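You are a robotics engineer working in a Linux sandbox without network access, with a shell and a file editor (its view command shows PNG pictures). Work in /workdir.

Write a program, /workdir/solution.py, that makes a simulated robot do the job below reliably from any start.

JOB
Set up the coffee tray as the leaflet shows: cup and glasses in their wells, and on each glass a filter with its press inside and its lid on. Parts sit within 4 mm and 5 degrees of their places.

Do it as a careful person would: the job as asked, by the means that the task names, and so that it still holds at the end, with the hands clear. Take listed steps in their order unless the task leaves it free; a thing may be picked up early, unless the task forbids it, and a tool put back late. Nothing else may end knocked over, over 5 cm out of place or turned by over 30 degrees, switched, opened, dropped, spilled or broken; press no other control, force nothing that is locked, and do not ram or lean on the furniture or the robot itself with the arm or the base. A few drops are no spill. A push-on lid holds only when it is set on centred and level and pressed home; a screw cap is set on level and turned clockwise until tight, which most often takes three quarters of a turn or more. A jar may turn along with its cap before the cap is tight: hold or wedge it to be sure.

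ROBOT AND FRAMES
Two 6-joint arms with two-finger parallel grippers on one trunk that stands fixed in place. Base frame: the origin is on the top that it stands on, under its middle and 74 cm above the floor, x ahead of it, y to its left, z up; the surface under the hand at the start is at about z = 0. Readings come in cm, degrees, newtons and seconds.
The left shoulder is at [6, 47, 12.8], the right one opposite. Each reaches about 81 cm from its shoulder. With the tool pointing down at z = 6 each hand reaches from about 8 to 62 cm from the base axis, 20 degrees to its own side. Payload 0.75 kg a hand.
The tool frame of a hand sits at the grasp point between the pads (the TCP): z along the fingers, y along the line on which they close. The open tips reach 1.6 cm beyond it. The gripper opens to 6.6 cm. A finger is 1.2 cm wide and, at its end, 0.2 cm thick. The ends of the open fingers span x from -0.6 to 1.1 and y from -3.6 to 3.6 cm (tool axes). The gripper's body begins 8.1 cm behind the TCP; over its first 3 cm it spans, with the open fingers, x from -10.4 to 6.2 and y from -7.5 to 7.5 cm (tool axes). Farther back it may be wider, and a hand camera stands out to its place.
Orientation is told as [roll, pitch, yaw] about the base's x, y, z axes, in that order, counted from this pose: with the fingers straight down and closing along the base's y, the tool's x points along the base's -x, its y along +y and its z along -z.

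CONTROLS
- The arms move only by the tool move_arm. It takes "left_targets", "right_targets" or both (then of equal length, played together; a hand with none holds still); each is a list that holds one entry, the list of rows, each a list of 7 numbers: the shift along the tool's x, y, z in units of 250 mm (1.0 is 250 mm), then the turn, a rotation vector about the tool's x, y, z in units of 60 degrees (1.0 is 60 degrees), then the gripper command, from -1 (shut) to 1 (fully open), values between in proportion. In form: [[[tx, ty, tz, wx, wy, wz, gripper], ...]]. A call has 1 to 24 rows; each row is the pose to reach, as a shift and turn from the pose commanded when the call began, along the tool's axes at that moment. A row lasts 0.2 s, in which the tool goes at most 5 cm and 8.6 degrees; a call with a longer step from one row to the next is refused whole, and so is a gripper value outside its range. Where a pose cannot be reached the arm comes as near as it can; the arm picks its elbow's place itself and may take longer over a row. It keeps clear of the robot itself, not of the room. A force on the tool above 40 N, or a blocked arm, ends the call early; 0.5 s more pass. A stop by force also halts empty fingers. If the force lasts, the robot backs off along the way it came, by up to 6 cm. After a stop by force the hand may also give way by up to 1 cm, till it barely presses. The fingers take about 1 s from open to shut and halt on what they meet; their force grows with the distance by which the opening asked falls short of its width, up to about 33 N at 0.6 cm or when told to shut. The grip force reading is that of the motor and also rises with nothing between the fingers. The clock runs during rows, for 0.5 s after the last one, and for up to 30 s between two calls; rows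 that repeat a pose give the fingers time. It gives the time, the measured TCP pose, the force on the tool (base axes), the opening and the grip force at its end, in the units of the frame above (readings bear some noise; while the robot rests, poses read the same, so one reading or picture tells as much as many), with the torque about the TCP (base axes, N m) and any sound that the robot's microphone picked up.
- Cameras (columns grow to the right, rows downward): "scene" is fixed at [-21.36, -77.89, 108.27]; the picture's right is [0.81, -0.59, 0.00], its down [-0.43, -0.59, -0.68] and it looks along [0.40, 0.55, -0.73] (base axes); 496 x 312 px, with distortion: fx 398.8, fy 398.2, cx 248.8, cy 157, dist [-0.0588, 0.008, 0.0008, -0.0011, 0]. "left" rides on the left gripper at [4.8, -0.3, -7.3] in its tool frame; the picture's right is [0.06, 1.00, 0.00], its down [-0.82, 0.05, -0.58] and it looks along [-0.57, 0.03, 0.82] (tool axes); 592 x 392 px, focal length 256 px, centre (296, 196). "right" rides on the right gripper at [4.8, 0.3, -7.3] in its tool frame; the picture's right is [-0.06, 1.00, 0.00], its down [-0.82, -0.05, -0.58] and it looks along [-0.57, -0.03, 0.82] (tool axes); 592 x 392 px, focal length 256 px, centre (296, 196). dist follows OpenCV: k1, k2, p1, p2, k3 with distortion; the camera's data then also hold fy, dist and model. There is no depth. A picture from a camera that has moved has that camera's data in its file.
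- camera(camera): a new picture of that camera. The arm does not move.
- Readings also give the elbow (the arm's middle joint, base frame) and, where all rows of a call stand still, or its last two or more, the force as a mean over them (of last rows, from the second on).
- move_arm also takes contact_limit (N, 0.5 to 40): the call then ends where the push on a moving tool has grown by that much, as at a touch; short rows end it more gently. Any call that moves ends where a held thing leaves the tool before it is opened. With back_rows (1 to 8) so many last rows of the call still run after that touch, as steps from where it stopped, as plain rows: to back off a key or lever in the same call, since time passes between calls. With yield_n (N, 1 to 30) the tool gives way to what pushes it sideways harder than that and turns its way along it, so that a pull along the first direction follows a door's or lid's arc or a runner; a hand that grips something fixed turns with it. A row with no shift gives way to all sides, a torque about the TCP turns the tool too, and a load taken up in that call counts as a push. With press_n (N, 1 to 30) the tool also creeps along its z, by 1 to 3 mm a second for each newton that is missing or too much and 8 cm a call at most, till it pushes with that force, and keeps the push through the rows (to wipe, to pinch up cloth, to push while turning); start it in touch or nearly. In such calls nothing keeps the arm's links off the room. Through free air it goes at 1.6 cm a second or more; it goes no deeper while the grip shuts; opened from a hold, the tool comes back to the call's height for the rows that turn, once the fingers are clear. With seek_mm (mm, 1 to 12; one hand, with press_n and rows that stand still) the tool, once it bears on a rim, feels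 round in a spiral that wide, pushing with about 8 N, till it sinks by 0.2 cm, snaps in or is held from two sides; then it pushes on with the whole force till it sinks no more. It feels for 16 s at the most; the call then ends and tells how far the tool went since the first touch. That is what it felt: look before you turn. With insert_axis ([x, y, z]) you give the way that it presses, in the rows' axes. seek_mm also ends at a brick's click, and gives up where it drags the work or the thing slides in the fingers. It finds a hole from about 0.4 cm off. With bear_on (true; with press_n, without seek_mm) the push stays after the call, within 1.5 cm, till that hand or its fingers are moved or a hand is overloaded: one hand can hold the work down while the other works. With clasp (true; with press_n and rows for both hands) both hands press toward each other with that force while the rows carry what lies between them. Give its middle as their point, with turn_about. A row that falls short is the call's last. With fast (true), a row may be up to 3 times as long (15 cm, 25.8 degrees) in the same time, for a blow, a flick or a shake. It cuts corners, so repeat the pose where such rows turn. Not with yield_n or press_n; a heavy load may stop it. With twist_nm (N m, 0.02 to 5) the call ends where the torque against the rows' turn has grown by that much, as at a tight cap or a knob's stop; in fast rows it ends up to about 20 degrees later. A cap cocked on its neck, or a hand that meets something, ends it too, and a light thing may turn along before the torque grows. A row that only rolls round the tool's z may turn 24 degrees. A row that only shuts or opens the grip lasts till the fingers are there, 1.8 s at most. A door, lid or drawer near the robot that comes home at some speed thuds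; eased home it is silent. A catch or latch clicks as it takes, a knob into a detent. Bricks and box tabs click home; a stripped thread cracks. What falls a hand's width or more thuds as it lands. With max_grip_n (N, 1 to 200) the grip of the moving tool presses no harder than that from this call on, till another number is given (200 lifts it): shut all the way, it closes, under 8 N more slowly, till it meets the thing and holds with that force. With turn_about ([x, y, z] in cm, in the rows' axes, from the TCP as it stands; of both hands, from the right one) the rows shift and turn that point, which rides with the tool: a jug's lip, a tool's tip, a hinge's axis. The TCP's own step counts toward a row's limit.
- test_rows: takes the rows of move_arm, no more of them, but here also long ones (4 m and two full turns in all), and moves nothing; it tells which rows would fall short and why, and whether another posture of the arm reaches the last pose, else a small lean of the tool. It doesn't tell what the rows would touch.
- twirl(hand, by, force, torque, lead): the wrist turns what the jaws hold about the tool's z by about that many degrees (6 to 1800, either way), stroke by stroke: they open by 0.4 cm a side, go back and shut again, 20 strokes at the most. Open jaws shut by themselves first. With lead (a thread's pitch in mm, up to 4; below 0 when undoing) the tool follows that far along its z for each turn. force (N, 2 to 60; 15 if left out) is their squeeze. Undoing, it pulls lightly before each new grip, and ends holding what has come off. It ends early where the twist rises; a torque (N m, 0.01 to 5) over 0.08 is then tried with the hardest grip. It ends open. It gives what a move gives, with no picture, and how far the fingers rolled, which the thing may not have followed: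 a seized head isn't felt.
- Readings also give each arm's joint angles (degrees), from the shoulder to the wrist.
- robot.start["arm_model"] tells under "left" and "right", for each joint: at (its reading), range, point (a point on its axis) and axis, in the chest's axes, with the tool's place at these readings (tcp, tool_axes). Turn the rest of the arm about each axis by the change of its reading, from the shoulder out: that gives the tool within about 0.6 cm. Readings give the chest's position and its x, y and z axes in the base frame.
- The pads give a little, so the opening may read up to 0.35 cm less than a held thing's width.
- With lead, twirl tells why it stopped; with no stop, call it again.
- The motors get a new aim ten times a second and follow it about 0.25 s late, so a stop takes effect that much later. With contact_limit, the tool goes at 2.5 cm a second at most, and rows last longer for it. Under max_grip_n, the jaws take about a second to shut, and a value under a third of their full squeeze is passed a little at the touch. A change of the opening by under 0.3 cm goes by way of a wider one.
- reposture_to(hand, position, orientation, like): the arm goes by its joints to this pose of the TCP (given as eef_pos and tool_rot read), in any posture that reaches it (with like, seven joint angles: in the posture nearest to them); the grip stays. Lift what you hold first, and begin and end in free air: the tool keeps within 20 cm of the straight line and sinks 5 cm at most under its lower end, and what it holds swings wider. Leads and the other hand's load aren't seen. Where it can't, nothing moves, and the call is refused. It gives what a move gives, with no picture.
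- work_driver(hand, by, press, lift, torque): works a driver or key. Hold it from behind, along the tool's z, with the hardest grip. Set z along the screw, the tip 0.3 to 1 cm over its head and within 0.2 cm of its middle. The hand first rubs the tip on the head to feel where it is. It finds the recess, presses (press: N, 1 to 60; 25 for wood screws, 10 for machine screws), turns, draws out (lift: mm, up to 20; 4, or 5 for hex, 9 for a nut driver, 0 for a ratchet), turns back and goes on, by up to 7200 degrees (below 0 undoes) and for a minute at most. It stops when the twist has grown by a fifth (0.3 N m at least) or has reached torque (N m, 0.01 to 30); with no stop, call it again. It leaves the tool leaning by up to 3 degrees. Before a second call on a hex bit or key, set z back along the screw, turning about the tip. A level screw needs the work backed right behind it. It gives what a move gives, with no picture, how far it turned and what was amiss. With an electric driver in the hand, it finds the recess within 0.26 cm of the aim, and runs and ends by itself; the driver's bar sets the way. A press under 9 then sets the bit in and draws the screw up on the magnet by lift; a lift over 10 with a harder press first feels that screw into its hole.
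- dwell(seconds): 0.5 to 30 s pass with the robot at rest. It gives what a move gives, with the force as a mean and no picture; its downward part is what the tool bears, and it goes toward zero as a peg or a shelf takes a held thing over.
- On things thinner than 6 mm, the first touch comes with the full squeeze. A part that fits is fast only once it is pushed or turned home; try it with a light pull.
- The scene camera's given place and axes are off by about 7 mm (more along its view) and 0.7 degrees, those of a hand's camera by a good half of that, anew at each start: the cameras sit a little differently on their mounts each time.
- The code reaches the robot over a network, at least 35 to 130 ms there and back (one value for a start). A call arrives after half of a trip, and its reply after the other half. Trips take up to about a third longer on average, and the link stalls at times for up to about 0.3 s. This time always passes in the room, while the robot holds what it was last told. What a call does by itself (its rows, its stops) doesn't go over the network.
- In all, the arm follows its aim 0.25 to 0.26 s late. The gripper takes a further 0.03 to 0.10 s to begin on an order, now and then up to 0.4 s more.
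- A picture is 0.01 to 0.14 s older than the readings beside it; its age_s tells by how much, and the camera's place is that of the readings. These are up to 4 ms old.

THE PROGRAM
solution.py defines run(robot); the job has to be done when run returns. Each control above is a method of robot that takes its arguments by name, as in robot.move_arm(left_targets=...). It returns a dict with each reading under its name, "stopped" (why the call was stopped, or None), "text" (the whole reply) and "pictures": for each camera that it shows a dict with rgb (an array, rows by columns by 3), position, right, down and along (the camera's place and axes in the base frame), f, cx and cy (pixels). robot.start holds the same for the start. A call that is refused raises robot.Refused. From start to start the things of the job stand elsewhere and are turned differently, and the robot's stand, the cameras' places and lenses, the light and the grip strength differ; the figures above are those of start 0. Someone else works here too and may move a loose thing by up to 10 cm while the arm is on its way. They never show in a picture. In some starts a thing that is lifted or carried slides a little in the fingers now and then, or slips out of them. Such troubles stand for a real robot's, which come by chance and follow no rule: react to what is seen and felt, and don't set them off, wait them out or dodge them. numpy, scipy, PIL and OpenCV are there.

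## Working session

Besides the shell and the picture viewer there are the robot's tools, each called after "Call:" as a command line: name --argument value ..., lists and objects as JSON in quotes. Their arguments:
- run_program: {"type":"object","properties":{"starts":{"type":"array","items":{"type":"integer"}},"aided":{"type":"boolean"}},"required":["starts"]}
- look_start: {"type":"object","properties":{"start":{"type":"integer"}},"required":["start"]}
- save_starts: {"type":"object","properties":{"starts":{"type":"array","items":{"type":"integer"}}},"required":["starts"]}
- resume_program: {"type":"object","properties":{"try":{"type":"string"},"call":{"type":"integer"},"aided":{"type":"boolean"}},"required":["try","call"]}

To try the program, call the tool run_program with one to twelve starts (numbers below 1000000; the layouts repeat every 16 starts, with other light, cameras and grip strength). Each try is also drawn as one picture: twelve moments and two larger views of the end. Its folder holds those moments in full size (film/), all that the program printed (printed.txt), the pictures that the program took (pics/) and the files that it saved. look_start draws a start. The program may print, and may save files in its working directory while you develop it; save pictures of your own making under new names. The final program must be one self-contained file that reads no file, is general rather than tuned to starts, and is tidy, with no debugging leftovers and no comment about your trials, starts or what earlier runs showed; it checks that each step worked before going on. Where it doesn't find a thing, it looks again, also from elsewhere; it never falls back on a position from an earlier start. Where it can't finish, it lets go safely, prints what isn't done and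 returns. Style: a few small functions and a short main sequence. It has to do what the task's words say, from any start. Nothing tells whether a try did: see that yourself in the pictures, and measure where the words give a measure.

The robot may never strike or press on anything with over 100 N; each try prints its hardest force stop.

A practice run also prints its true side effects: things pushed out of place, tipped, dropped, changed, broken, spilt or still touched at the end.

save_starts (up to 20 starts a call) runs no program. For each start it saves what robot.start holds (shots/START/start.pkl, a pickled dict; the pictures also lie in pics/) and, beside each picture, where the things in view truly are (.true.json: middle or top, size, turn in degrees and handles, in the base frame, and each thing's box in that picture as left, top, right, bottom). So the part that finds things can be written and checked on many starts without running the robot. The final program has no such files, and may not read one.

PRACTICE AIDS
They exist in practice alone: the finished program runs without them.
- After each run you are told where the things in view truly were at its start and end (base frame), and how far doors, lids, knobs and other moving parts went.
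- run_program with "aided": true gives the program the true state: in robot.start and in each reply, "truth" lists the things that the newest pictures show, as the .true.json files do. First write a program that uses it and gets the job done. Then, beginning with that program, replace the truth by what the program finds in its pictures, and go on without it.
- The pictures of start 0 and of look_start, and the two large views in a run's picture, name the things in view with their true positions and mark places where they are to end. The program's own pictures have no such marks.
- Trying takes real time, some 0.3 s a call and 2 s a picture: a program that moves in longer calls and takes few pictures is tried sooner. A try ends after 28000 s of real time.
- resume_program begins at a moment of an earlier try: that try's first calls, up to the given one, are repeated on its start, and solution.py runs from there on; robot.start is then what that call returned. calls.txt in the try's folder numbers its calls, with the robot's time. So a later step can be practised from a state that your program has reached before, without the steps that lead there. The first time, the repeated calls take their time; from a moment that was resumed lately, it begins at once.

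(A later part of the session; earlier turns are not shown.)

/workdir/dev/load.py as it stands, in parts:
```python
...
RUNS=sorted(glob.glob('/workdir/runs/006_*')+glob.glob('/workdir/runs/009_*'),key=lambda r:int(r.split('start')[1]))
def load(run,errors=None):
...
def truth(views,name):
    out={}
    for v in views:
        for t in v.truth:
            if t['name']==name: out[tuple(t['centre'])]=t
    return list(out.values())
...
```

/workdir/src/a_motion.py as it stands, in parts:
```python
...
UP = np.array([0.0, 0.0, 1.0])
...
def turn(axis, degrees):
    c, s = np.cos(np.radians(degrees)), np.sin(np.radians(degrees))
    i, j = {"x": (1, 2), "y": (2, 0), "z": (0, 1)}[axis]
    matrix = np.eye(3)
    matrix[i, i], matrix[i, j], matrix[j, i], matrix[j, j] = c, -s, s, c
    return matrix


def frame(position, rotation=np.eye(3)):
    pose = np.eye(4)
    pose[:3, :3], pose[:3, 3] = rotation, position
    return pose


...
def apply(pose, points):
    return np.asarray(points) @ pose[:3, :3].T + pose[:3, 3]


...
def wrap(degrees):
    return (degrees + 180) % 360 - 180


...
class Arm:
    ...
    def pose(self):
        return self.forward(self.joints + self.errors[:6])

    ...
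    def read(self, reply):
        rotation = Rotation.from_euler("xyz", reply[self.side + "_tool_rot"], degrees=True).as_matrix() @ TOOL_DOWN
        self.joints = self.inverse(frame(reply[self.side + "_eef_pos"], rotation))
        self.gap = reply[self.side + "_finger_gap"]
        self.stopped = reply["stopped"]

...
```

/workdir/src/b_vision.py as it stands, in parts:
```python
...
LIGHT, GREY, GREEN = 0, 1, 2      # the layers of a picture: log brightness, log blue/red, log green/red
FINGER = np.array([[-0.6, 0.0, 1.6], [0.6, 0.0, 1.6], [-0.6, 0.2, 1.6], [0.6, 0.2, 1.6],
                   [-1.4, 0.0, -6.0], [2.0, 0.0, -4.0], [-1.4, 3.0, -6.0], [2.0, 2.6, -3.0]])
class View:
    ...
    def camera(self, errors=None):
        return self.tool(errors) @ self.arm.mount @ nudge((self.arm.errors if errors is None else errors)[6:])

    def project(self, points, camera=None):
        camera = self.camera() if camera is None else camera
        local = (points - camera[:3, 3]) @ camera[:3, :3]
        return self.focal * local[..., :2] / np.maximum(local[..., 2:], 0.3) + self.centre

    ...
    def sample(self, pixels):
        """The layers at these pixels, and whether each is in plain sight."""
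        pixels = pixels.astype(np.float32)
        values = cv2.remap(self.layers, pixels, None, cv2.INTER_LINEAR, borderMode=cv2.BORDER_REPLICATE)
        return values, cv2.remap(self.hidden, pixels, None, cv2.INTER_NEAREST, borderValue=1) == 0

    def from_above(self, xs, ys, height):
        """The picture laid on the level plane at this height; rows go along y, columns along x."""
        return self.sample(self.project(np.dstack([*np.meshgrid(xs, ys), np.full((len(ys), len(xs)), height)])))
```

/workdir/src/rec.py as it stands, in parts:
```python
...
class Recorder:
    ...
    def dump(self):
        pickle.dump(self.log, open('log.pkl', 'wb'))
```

```bash
cd /workdir; cat >> src/b_vision.py <<'EOF'


# An outline is an array of rows [point, direction, contrast]. The contrast weighs the layers so that their sum
# grows from the left of the direction to its right, which for a ring is from the inside to the outside.

def ring(radius, height, contrast, centre=(0.0, 0.0), count=48):
    angles = np.linspace(0, 2 * np.pi, count, endpoint=False)
    c, s, zero = np.cos(angles), np.sin(angles), np.zeros(count)
    return np.c_[centre[0] + radius * c, centre[1] + radius * s, zero + height, -s, c, zero, np.tile(contrast, (count, 1))]


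def line(start, end, contrast, count):
    along = np.subtract(end, start) / np.linalg.norm(np.subtract(end, start))
    return np.c_[np.linspace(start, end, count), np.tile([*along, *contrast], (count, 1))]


def placed(outline, pose):
    return np.c_[apply(pose, outline[:, :3]), outline[:, 3:6] @ pose[:3, :3].T, outline[:, 6:]]


def find_edges(view, camera, outline, reach):
    """For each point of the outline the best edge within `reach` pixels: its pixel, normal, strength and visibility."""
    pixels = view.project(outline[:, :3], camera)
    along = view.project(outline[:, :3] + 0.01 * outline[:, 3:6], camera) - pixels
    along /= np.linalg.norm(along, axis=1, keepdims=True) + 1e-9
    normals = along[:, ::-1] * [-1, 1]
    steps = np.arange(-reach - 1.5, reach + 1.6, 0.5)
    lines = pixels[:, None] + steps[:, None] * normals[:, None]
    samples = [view.sample(lines + aside * along[:, None]) for aside in (0, -1.2, 1.2)]
    profile = np.einsum("nsk,nk->ns", sum(values for values, _ in samples) / 3, outline[:, 6:])
    in_sight = samples[0][1]
    rise = np.where(in_sight[:, 4:] & in_sight[:, :-4], profile[:, 4:] - profile[:, :-4], 0)
    best = 1 + (rise * (1 - 0.4 * (steps[2:-2] / (reach + 0.5)) ** 2))[:, 1:-1].argmax(1)
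    before, peak, after = (rise[np.arange(len(rise)), best + k] for k in (-1, 0, 1))
    offset = steps[2:-2][best] + 0.5 * np.clip((after - before) / (2 * np.maximum(2 * peak - before - after, 1e-6)), -1, 1)
    return pixels + offset[:, None] * normals, normals, peak, in_sight[:, len(steps) // 2]


def fit(sights, start, spread, reaches, prior=None):
    """Find the numbers x that lay outlines on the edges in pictures. `sights(x)` lists (view, camera pose, outline,
    which of its points face the camera); `spread` is how far x is expected from `prior`.
    Returns x, the number of points that lie on an edge and the number in sight."""
    x, spread = np.array(start, float), np.array(spread, float)
    prior = x.copy() if prior is None else prior
    for reach in reaches:
        def pixels(x):
            return np.vstack([view.project(outline[:, :3], camera) for view, camera, outline, _ in sights(x)])
        now = sights(x)
        found = [find_edges(view, camera, outline, reach) for view, camera, outline, _ in now]
        edges, normals, strength, seen = (np.concatenate(column) for column in zip(*found))
        seen &= np.concatenate([facing for *_, facing in now])
        trust = seen * np.clip(strength / EDGE_STRENGTH - 0.5, 0, 1)
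        base = pixels(x)
        slopes = np.array([((pixels(x + 1e-3 * unit) - base) * normals).sum(1) for unit in np.diag(spread)]).T * 1e3
        gaps, step = ((edges - base) * normals).sum(1), np.zeros(len(x))
        for scale in np.geomspace(reach, max(0.15 * reach, 0.4), 5):
            weights = trust / (1 + ((gaps - slopes @ step) / scale) ** 2) ** 2 / max(2 * scale, 1.5) ** 2
            step = np.linalg.solve(slopes.T @ (slopes * weights[:, None]) + np.eye(len(x)),
                                   slopes.T @ (weights * gaps) - (x - prior) / spread)
        x = x + step * spread
    return x, int(np.sum((np.abs(gaps - slopes @ step) < 0.8) & (trust > 0.5))), int(seen.sum())
EOF
sed -i 's/^FINGER = /EDGE_STRENGTH = 0.05\nFINGER = /' src/b_vision.py
cat > src/d_tray.py <<'EOF'


# ---------------------------------------------------------------- the tray, and calibrating the arms on it

TRAY_HALF, TRAY_TOP = np.array([14.5, 7.0]), 1.6
WELLS = {"cup": [((0.0, -2.8), 1.82)], "glass": [((8.5, 1.0), 2.55), ((-8.5, 1.0), 2.55)]}
ERROR_SPREAD = np.r_[1.5, 1.0, 1.0, 2.5, 1.5, 2.5, 0.3, 0.3, 0.7, 0.4, 0.4, 0.4]


def tray_outline():
    wells = [ring(radius, TRAY_TOP, (0.5, 0, 0), centre) for kind in WELLS.values() for centre, radius in kind]
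    sides = []
    for quarter in range(4):
        length, out = TRAY_HALF[quarter % 2] - 1.5, TRAY_HALF[1 - quarter % 2]
        for height in (TRAY_TOP, 0.0):
            side = line((-length, -out, height), (length, -out, height), (0.2, 0, 0.5), int(2.5 * length))
            sides.append(placed(side, frame(np.zeros(3), turn("z", 90 * quarter))))
    return np.vstack(wells + sides), np.repeat([False, True], [sum(map(len, wells)), sum(map(len, sides))])


TRAY_OUTLINE, TRAY_SIDES = tray_outline()


def tray_pose(tray):
    return frame([tray[0], tray[1], 0], turn("z", tray[2]))


def tray_sight(view, camera, tray):
    """A side that is turned to the camera stands out by its foot, one turned away by its upper edge."""
    outline = placed(TRAY_OUTLINE, tray_pose(tray))
    towards = np.sum((camera[:3, 3] - outline[:, :3]) * np.cross(outline[:, 3:6], UP), axis=1)
    return view, camera, outline, ~TRAY_SIDES | np.where(outline[:, 2] > 0, towards < 0, towards > 2)


def spot_tray(views):
    """The tray's rough middle and turn, by its red wood; None if there is nothing like it."""
    xs, ys = np.arange(0, 70, 0.5), np.arange(-45, 45, 0.5)
    votes, looks = 0, 0
    for view in views:
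        values, seen = view.from_above(xs, ys, TRAY_TOP)
        if seen.sum() > 500:
            values = values - np.median(values[seen], axis=0)
            weight = seen / np.sum((np.dstack(np.meshgrid(xs, ys)) - view.camera()[:2, 3]) ** 2 + 200, axis=2)
            votes += weight * np.clip(-values[..., GREEN] / 0.12, 0, 1) * (values[..., LIGHT] < -0.15)
            looks += weight
    redness = np.where(looks > 0, votes / (looks + 1e-9) - 0.35, 0).astype(np.float32)
    offsets = np.dstack(np.meshgrid(*2 * [np.arange(-20, 20.1, 0.5)]))
    best = (0.25, None)
    for yaw in range(0, 180, 3):
        beyond = (np.abs(offsets @ turn("z", yaw)[:2, :2]) - TRAY_HALF).max(2)
        kernel = (beyond < 0) - 0.7 * ((beyond > 0) & (beyond < 2.5))
        _, score, _, (i, j) = cv2.minMaxLoc(cv2.filter2D(redness, -1, kernel / np.sum(beyond < 0), borderType=cv2.BORDER_CONSTANT))
        if score > best[0]:
            best = (score, np.array([xs[i], ys[j], yaw]))
    return best[1]


def calibrate_arm(arm, views, tray, reaches):
    """The arm's errors and the tray's place that agree best with these views, and the share of edges that fit."""
    def sights(x):
        return [tray_sight(view, view.camera(x[:12]), x[12:]) for view in views]
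    x, good, seen = fit(sights, np.r_[arm.errors, tray], np.r_[ERROR_SPREAD, 5, 5, 10], reaches, np.r_[np.zeros(12), tray])
    return x[:12], x[12:], good / max(seen, 1)
EOF
cat > dev/t1.py <<'EOF'
exec(open('dev/load.py').read())
FINGER[:,0]+=np.sign(FINGER[:,0])*.4; FINGER[:4,2]+=.3; FINGER[[0,1,4,5],1]-=.4
res={}
for r in RUNS:
    arms,views=load(r); t=truth(views,'coffee tray')[0]; res[r]={}
    for s,a in arms.items():
        t0=time.time(); tr=spot_tray([v for v in views if v.tag=='survey' and v.arm is a])
        cv=[v for v in views if v.tag=='calib' and v.arm is a]; c=[]
        for flip in (0,180):
            a.errors=np.zeros(12)
            a.errors,t1,sh=calibrate_arm(a,cv[:1],tr+[0,0,flip],(24,20,16,12,8,5,3))
            e,t2,sh2=calibrate_arm(a,cv,t1,(16,10,6,4,2,2)); c.append((sh2,sh,e,t2))
        sh2,sh,e,t2=max(c,key=lambda c:c[0]); a.errors=e; res[r][s]=e
        print(r[-7:],s[0],np.round(tr-[*t['centre'][:2],t['yaw']],1),'%.2f %.2f (%.2f)'%(sh,sh2,min(k[0] for k in c)),e,np.round(wrap(t2-[*t['centre'][:2],t['yaw']]),1),'%.1f'%(time.time()-t0))
pickle.dump(res,open('dev/err1.pkl','wb'))
EOF
python3 dev/t1.py
```

```text
_start0 l [   0.5    2.6  183. ] 1.00 0.98 (0.53) [-0.09 -0.13 -0.14  0.57 -2.04 -2.71 -0.05  0.03 -0.2   0.12 -0.04  0.06] [ 0.8  0.1 -0.7] 0.7
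_start0 r [ -3.    1.1 183. ] 0.77 0.89 (0.25) [ 0.11 -0.16  0.4  -5.48  1.42 -0.99 -0.09  0.43  0.91 -0.08 -0.04 -0.05] [ 0.8 -1.2 -2. ] 0.7
_start1 l [ -0.4   0.1 179. ] 0.95 0.95 (0.27) [ 0.01 -0.31  0.32 -0.04 -0.1   0.22  0.11  0.12 -1.03  0.09 -0.06 -0.07] [-0.1 -0.1  0. ] 0.7
_start1 r [   0.1    0.1  176. ] 0.99 0.98 (0.50) [-0.08 -0.4   0.58 -1.59 -0.07 -3.74 -0.08 -0.02  0.06  0.21  0.19  0.03] [ 0.3 -0.4 -0.8] 0.7
_start2 l [-1.8 -0.4 -3. ] 0.92 0.93 (0.46) [ 0.09  0.12 -0.66 -1.59  0.94  2.19 -0.24  0.17  0.37 -0.1   0.08  0.03] [ 0.4  0.5  0.5] 0.7
_start2 r [ 2.2  1.6 -3. ] 0.96 0.92 (0.27) [-0.01 -0.14 -0.41  3.35  3.9   1.4   0.01  0.04  0.48 -0.04  0.11  0.12] [-1.6  0.9  0.7] 0.7
_start3 l [-1.   0.2  0. ] 0.83 0.85 (0.31) [ 0.01 -0.14  0.14 -2.23 -1.22 -0.92  0.21 -0.14 -0.81 -0.24 -0.15 -0.12] [ 0.8  0.4  1.2] 0.7
_start3 r [-1.  -0.3  0. ] 0.90 0.88 (0.42) [ 0.01  0.1   0.18 -2.53 -0.26  0.09  0.06  0.18 -0.27 -0.03  0.1   0.06] [ 0.9 -0.5 -0.3] 0.8
_start4 l [ -0.3   2.3 179. ] 0.92 0.91 (0.46) [ 0.03 -0.03 -0.02  4.04 -1.47  2.67 -0.11  0.25  0.4  -0.13 -0.28 -0.26] [-0.8 -1.2 -2. ] 0.7
_start4 r [   0.7    1.8  179. ] 0.90 0.85 (0.42) [ 0.    0.13  0.29 -0.08  1.18 -0.85 -0.21 -0.28  0.08 -0.21  0.06  0.05] [-0.6  0.2  0.1] 0.7
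_start5 l [   2.3    0.1  181. ] 0.95 0.95 (0.49) [-0.08 -0.03 -0.29  4.03  0.99 -1.12 -0.09  0.02  0.81  0.24  0.02  0.07] [-1.2 -1.  -1.6] 0.7
_start5 r [  0.3  -0.9 178. ] 0.98 0.93 (0.48) [-0.06  0.05 -0.07  0.62  0.   -1.87 -0.06  0.01  0.11 -0.02  0.15  0.05] [-0.2  0.2 -0. ] 0.7
_start6 l [ -0.9  -1.  181. ] 0.99 0.97 (0.27) [ 0.01  0.39 -0.08 -2.47  0.44  0.34 -0.32 -0.32 -0.45 -0.19 -0.14 -0.05] [ 0.3  0.6  0.6] 0.7
_start6 r [ -0.9  -1.  181. ] 0.90 0.92 (0.22) [ 0.    0.39 -0.28 -2.91 -1.18 -1.39  0.09 -0.15  0.13  0.06  0.22  0.09] [ 1.2 -0.7 -1. ] 0.7
_start7 l [ -1.9  -1.2 182. ] 0.97 0.97 (0.26) [ 0.06 -0.26  0.63 -2.72  0.36  0.42  0.08 -0.01 -0.11 -0.36 -0.21 -0.18] [ 0.2  0.6  1.1] 0.6
_start7 r [ -1.4   0.3 182. ] 0.98 0.97 (0.27) [ 0.05  0.1   0.27 -1.16 -0.21  0.96 -0.01  0.3  -0.01  0.17  0.13  0.12] [ 0.2 -0.2  0.3] 0.5
_start8 l [   0.8    0.5  180. ] 0.94 0.93 (0.49) [-0.03 -0.47  0.7   2.75  0.06  1.2  -0.2   0.22 -0.43  0.05  0.07  0.05] [-0.9 -0.6 -0.5] 0.5
_start8 r [ -2.2  -4.5 180. ] 0.99 0.97 (0.26) [ 0.07 -0.09 -0.18 -3.87 -3.95 -0.1   0.14 -0.19 -0.24 -0.28  0.43  0.27] [ 2.5 -0.9 -1. ] 0.5
_start9 l [ -2.    1.5 182. ] 0.77 0.78 (0.22) [ 0.01  0.61 -0.16 -3.47 -1.97 -1.59 -0.07  0.43  0.95 -0.09  0.07  0.11] [ 1.1  0.7  0.8] 0.7
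_start9 r [  1.   -1.5 179. ] 0.90 0.82 (0.46) [-0.05 -0.02 -0.26  0.96  0.07 -2.36 -0.39  0.1  -0.01 -0.31  0.   -0.  ] [-0.   0.1  0.2] 0.7
start10 l [ -2.1   0.7 178. ] 0.96 0.90 (0.46) [ 0.12  0.54 -0.53 -0.51 -0.51  1.75  0.47  0.18  0.12 -0.06  0.03 -0.12] [ 0.3  0.2 -0.3] 0.7
start10 r [ -1.6  -1.3 181. ] 0.73 0.75 (0.17) [ 0.11  0.07 -0.48 -0.46 -1.17  3.8   0.19  0.04 -0.21 -0.03  0.1   0.16] [ 0.6 -0.1 -0.5] 0.7
start11 l [  1.   -2.3 182. ] 0.98 0.96 (0.50) [-0.05 -0.2   0.29  0.88  1.76 -0.57 -0.31 -0.21  0.33  0.07 -0.3  -0.14] [-1.  -0.3  0.3] 0.7
start11 r [  1.5  -1.8 179. ] 0.94 0.95 (0.49) [-0.08 -0.18  0.02  3.33 -0.12 -1.52 -0.06  0.14  0.12 -0.26  0.1   0.04] [-0.7  0.8  1.5] 0.7
start12 l [-1.  -0.5 -3. ] 0.93 0.91 (0.29) [ 0.08 -0.33  0.2  -1.03  0.31  1.38 -0.01 -0.19  0.23  0.11  0.04 -0.01] [ 0.1  0.2 -0. ] 0.7
start12 r [ 0.5 -1.5  0. ] 0.88 0.88 (0.23) [-0.03 -0.28 -0.1   1.21 -0.81  0.06  0.21 -0.18  0.09  0.09 -0.12 -0.12] [ 0.2  0.2 -0. ] 0.7
start13 l [ -4.6  -0.3 183. ] 0.95 0.93 (0.05) [ 0.18  0.34 -0.13 -5.   -1.24  0.81  0.84 -0.11 -0.89 -0.12  0.14 -0.1 ] [ 1.6  1.2  1.1] 0.7
start13 r [  0.9  -3.8 177. ] 0.86 0.87 (0.36) [-0.11  0.1  -0.67  1.67 -1.76 -3.81 -0.01 -0.28 -0.18 -0.14  0.28  0.08] [ 0.7  0.4  0.3] 0.7
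start15 l [   2.4    3.3  182. ] 0.93 0.92 (0.51) [-0.12 -0.41 -0.25  5.13  0.03 -0.95 -0.25 -0.07  0.68 -0.23 -0.29 -0.13] [-1.2 -1.  -1.3] 0.7
start15 r [ -0.1   0.3 179. ] 0.86 0.88 (0.46) [ 0.    0.1  -0.07  0.4   1.31 -1.18 -0.35  0.05 -0.1  -0.24  0.15  0.13] [-0.5  0.1  0.2] 0.7
```

```bash
cd /workdir && ls -la . src dev runs && cat src/a_motion.py
```

```text
.:
total 13180
drwxr-xr-x  8 agent agent    4096 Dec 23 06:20 .
drwxr-xr-x 22 root  root     4096 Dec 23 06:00 ..
drwxr-xr-x  2 agent agent    4096 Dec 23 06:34 dev
-rw-r--r--  1 agent agent 3332970 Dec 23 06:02 m_left.png
-rw-r--r--  1 agent agent 3473103 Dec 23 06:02 m_right.png
-rw-r--r--  1 agent agent 3861778 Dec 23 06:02 m_scene.png
drwxr-xr-x  2 agent agent    4096 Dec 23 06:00 pics
drwxr-xr-x 26 agent agent    4096 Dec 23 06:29 runs
drwxr-xr-x 18 agent agent    4096 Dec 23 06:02 shots
-rw-r--r--  1 agent agent   10005 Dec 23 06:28 solution.py
drwxr-xr-x  2 agent agent    4096 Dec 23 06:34 src
drwxr-xr-x  3 agent agent    4096 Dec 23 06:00 start0
-rw-r--r--  1 agent agent 2778827 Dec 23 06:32 v.png

dev:
total 240
drwxr-xr-x 2 agent agent   4096 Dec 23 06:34 .
drwxr-xr-x 8 agent agent   4096 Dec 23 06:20 ..
-rw-r--r-- 1 agent agent   1950 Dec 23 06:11 base.py
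-rw-r--r-- 1 agent agent   1600 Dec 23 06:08 cal1.py
-rw-r--r-- 1 agent agent 156978 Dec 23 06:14 cal2.pkl
-rw-r--r-- 1 agent agent   1482 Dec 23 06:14 cal2.py
-rw-r--r-- 1 agent agent   1496 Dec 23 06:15 cal3.py
-rw-r--r-- 1 agent agent   1124 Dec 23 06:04 e1.py
-rw-r--r-- 1 agent agent   1795 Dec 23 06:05 e2.py
-rw-r--r-- 1 agent agent   1147 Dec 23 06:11 e3.py
-rw-r--r-- 1 agent agent   1451 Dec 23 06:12 e4.py
-rw-r--r-- 1 agent agent   2148 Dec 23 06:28 e5.py
-rw-r--r-- 1 agent agent   1369 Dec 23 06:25 e6.py
-rw-r--r-- 1 agent agent   4443 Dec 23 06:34 err1.pkl
-rw-r--r-- 1 agent agent    862 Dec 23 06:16 fr.py
-rw-r--r-- 1 agent agent   1325 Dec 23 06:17 fr2.py
-rw-r--r-- 1 agent agent    867 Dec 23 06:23 fr3.py
-rw-r--r-- 1 agent agent   1495 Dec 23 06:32 load.py
-rw-r--r-- 1 agent agent    931 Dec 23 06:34 t1.py
-rw-r--r-- 1 agent agent   7375 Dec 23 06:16 vis.py

runs:
total 104
drwxr-xr-x 26 agent agent 4096 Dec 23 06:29 .
drwxr-xr-x  8 agent agent 4096 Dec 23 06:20 ..
drwxr-xr-x  4 agent agent 4096 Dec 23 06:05 002_start0
drwxr-xr-x  4 agent agent 4096 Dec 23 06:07 003_start0
drwxr-xr-x  4 agent agent 4096 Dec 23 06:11 004_start1
drwxr-xr-x  4 agent agent 4096 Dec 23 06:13 005_start1
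drwxr-xr-x  4 agent agent 4096 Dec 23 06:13 005_start6
drwxr-xr-x  4 agent agent 4096 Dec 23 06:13 005_start9
drwxr-xr-x  4 agent agent 4096 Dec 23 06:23 006_start0
drwxr-xr-x  4 agent agent 4096 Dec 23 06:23 006_start1
drwxr-xr-x  4 agent agent 4096 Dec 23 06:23 006_start9
drwxr-xr-x  4 agent agent 4096 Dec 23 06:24 007_start9
drwxr-xr-x  4 agent agent 4096 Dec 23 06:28 008_start4
drwxr-xr-x  4 agent agent 4096 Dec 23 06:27 008_start9
drwxr-xr-x  4 agent agent 4096 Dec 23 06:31 009_start10
drwxr-xr-x  4 agent agent 4096 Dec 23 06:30 009_start11
drwxr-xr-x  4 agent agent 4096 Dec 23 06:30 009_start12
drwxr-xr-x  4 agent agent 4096 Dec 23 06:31 009_start13
drwxr-xr-x  4 agent agent 4096 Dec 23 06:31 009_start15
drwxr-xr-x  4 agent agent 4096 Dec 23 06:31 009_start2
drwxr-xr-x  4 agent agent 4096 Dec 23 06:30 009_start3
drwxr-xr-x  4 agent agent 4096 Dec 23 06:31 009_start4
drwxr-xr-x  4 agent agent 4096 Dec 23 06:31 009_start5
drwxr-xr-x  4 agent agent 4096 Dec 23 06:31 009_start6
drwxr-xr-x  4 agent agent 4096 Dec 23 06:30 009_start7
drwxr-xr-x  4 agent agent 4096 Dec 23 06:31 009_start8

src:
total 32
drwxr-xr-x 2 agent agent 4096 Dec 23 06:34 .
drwxr-xr-x 8 agent agent 4096 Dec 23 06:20 ..
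-rw-r--r-- 1 agent agent 7301 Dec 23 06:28 a_motion.py
-rw-r--r-- 1 agent agent 6305 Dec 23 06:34 b_vision.py
-rw-r--r-- 1 agent agent 3097 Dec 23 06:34 d_tray.py
-rw-r--r-- 1 agent agent  556 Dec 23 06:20 rec.py
import cv2
import numpy as np
from scipy.spatial.transform import Rotation

# ---------------------------------------------------------------- geometry (cm, degrees)

UP = np.array([0.0, 0.0, 1.0])
TOOL_DOWN = np.diag([-1.0, 1.0, -1.0])
WRIST_TO_TOOL = np.array([[0.0, 0.0, 1.0], [0.0, 1.0, 0.0], [-1.0, 0.0, 0.0]])
UPPER_ARM, FOREARM, HAND = np.array([6.0, 0.0, 30.0]), 30.0, 20.0
JOINT_LOW = np.array([-170, -98, 28, -100, 20, -165])     # well inside the limits and off the singular postures
JOINT_HIGH = np.array([170, 68, 172, 100, 122, 165])
OPEN_GAP = 6.6


def turn(axis, degrees):
    c, s = np.cos(np.radians(degrees)), np.sin(np.radians(degrees))
    i, j = {"x": (1, 2), "y": (2, 0), "z": (0, 1)}[axis]
    matrix = np.eye(3)
    matrix[i, i], matrix[i, j], matrix[j, i], matrix[j, j] = c, -s, s, c
    return matrix


def frame(position, rotation=np.eye(3)):
    pose = np.eye(4)
    pose[:3, :3], pose[:3, 3] = rotation, position
    return pose


def nudge(six):
    """The pose made of a shift and a rotation vector."""
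    return frame(six[:3], cv2.Rodrigues(np.radians(six[3:]))[0])


def six_of(pose):
    return np.r_[pose[:3, 3], Rotation.from_matrix(pose[:3, :3]).as_rotvec(degrees=True)]


def apply(pose, points):
    return np.asarray(points) @ pose[:3, :3].T + pose[:3, 3]


def tool_pose(position, yaw, lean=0.0):
    """Fingers closing level, the camera facing `yaw`, the fingertips leaning ahead by `lean`."""
    return frame(position, turn("z", yaw) @ turn("y", -lean) @ TOOL_DOWN)


def heading(yaw):
    return turn("z", yaw)[:, 0]


def wrap(degrees):
    return (degrees + 180) % 360 - 180


# ---------------------------------------------------------------- the arms

class Arm:
    """One arm. All its poses are true poses: the readings put right by the calibration."""

    def __init__(self, robot, side):
        self.robot, self.side, self.sign = robot, side, 1 if side == "right" else -1
        start = robot.start
        self.shoulder = np.add(start["chest position"], start["arm_model"][side]["point"][1])
        self.errors = np.zeros(12)        # joint offsets, then the camera's shift and turn on its mount
        self.gap_asked = OPEN_GAP
        self.read(start)
        self.mount = np.linalg.inv(self.forward(self.joints)) @ camera_pose(start["pictures"][side])

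    def forward(self, q):
        rotation = turn("z", self.sign * q[0]) @ turn("y", q[1])
        position = self.shoulder + rotation @ UPPER_ARM
        rotation = rotation @ turn("y", q[2] - 90)
        position = position + FOREARM * rotation[:, 0]
        rotation = rotation @ turn("x", self.sign * q[3]) @ turn("y", q[4]) @ turn("x", self.sign * q[5])
        return frame(position + HAND * rotation[:, 0], rotation @ WRIST_TO_TOOL)

    def inverse(self, pose):
        wrist = pose[:3, 3] - HAND * pose[:3, 2] - self.shoulder
        upper, span = np.linalg.norm(UPPER_ARM), np.linalg.norm(wrist)
        cosines = [(span ** 2 - upper ** 2 - FOREARM ** 2) / (2 * upper * FOREARM),
                   (span ** 2 + upper ** 2 - FOREARM ** 2) / (2 * upper * span)]
        bend, lift = np.degrees(np.arccos(np.clip(cosines, -1, 1)))
        swing, drop, crook = np.degrees(np.arctan2([wrist[1], np.hypot(*wrist[:2]), UPPER_ARM[0]],
                                                   [wrist[0], wrist[2], UPPER_ARM[2]]))
        m = (turn("z", swing) @ turn("y", drop - lift + bend - 90)).T @ pose[:3, :3] @ WRIST_TO_TOOL.T
        roll, pitch, spin = np.degrees(np.arctan2([m[1, 0], np.hypot(*m[1:, 0]), m[0, 1]], [-m[2, 0], m[0, 0], m[0, 2]]))
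        return np.array([self.sign * swing, drop - lift - crook, bend + crook, self.sign * roll, pitch, self.sign * spin])

    def joints_for(self, pose):
        return self.inverse(pose) - self.errors[:6]

    def can_reach(self, pose):
        q = self.joints_for(pose)
        return bool(np.all((q > JOINT_LOW) & (q < JOINT_HIGH)))

    @property
    def pose(self):
        return self.forward(self.joints + self.errors[:6])

    def bearing(self, point):
        return np.degrees(np.arctan2(point[1] - self.shoulder[1], point[0] - self.shoulder[0]))

    def station(self, bearing, radius, height, twist=0.0, lean=0.0):
        """A pose given round the shoulder; `twist` is the yaw counted from the bearing."""
        return tool_pose(np.r_[(self.shoulder + radius * heading(bearing))[:2], height], bearing + twist, lean)

    def polar(self, pose):
        position, bearing = pose[:3, 3], self.bearing(pose[:3, 3])
        yaw = np.degrees(np.arctan2(-pose[0, 1], pose[1, 1]))
        lean = np.degrees(np.arctan2(-pose[2, 0], -pose[2, 2]))
        return np.array([bearing, np.hypot(*(position - self.shoulder)[:2]), position[2], wrap(yaw - bearing), lean])

    def read(self, reply):
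        rotation = Rotation.from_euler("xyz", reply[self.side + "_tool_rot"], degrees=True).as_matrix() @ TOOL_DOWN
        self.joints = self.inverse(frame(reply[self.side + "_eef_pos"], rotation))
        self.gap = reply[self.side + "_finger_gap"]
        self.stopped = reply["stopped"]

    def rows(self, poses):
        here = np.linalg.inv(self.forward(self.joints))
        scale, grip = np.repeat([25.0, 60.0], 3), 2 * self.gap_asked / OPEN_GAP - 1
        steps = [six_of(here @ self.forward(self.joints_for(pose))) / scale for pose in poses]
        return {self.side + "_targets": [[[*step.tolist(), float(grip)] for step in steps]]}

    def play(self, poses, **options):
        self.read(self.robot.move_arm(**self.rows(poses), **options))

    def arc(self, start, goal):
        """Poses along an eased arc round the shoulder, a row apart."""
        a, b = self.polar(start), self.polar(goal)
        travel = np.hypot(np.radians(b[0] - a[0]) * max(a[1], b[1]), np.hypot(*(b - a)[1:3]))
        turning = np.hypot(b[0] + b[3] - a[0] - a[3], b[4] - a[4])
        count = int(max(travel / 3.5, turning / 6.5)) + 3
        speed = np.minimum(1, np.minimum(np.arange(count) + 1, count - np.arange(count)) / 2.5)
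        return [self.station(*(a + share * (b - a))) for share in np.cumsum(speed) / speed.sum()]

    def travel(self, goal):
        path = self.arc(self.pose, goal)
        for piece in np.array_split(path, -(-len(path) // 20)):
            self.play(piece)
            if self.stopped:
                return

    def swoop(self, goal, drop=1.5):
        """Come to `goal` from aside and above, the last `drop` straight down. All joints then slide the same
        way each time, so their friction repeats and the miss that one swoop reads is made good by the next."""
        aside = turn("z", self.bearing(goal[:3, 3])) @ [-1.5, -1.5 * self.sign, 1.5]
        offsets = [drop * UP + share * aside for share in (0.5, 1, 1, 2 / 3, 1 / 3)]
        offsets += [height * UP for height in np.linspace(drop, 0, int(drop / 0.5) + 1)]
        self.play([frame(offset) @ goal for offset in offsets])

    def grip(self, gap, **options):
        self.gap_asked = gap
        self.play([self.pose] * 4, **options)

    def look(self):
        return View(self, self.robot.camera(camera=self.side)["pictures"][self.side])


def camera_pose(picture):
    axes = np.array([picture["right"], picture["down"], picture["along"]], float).T
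    return frame(picture["position"], Rotation.from_matrix(axes).as_matrix())
```

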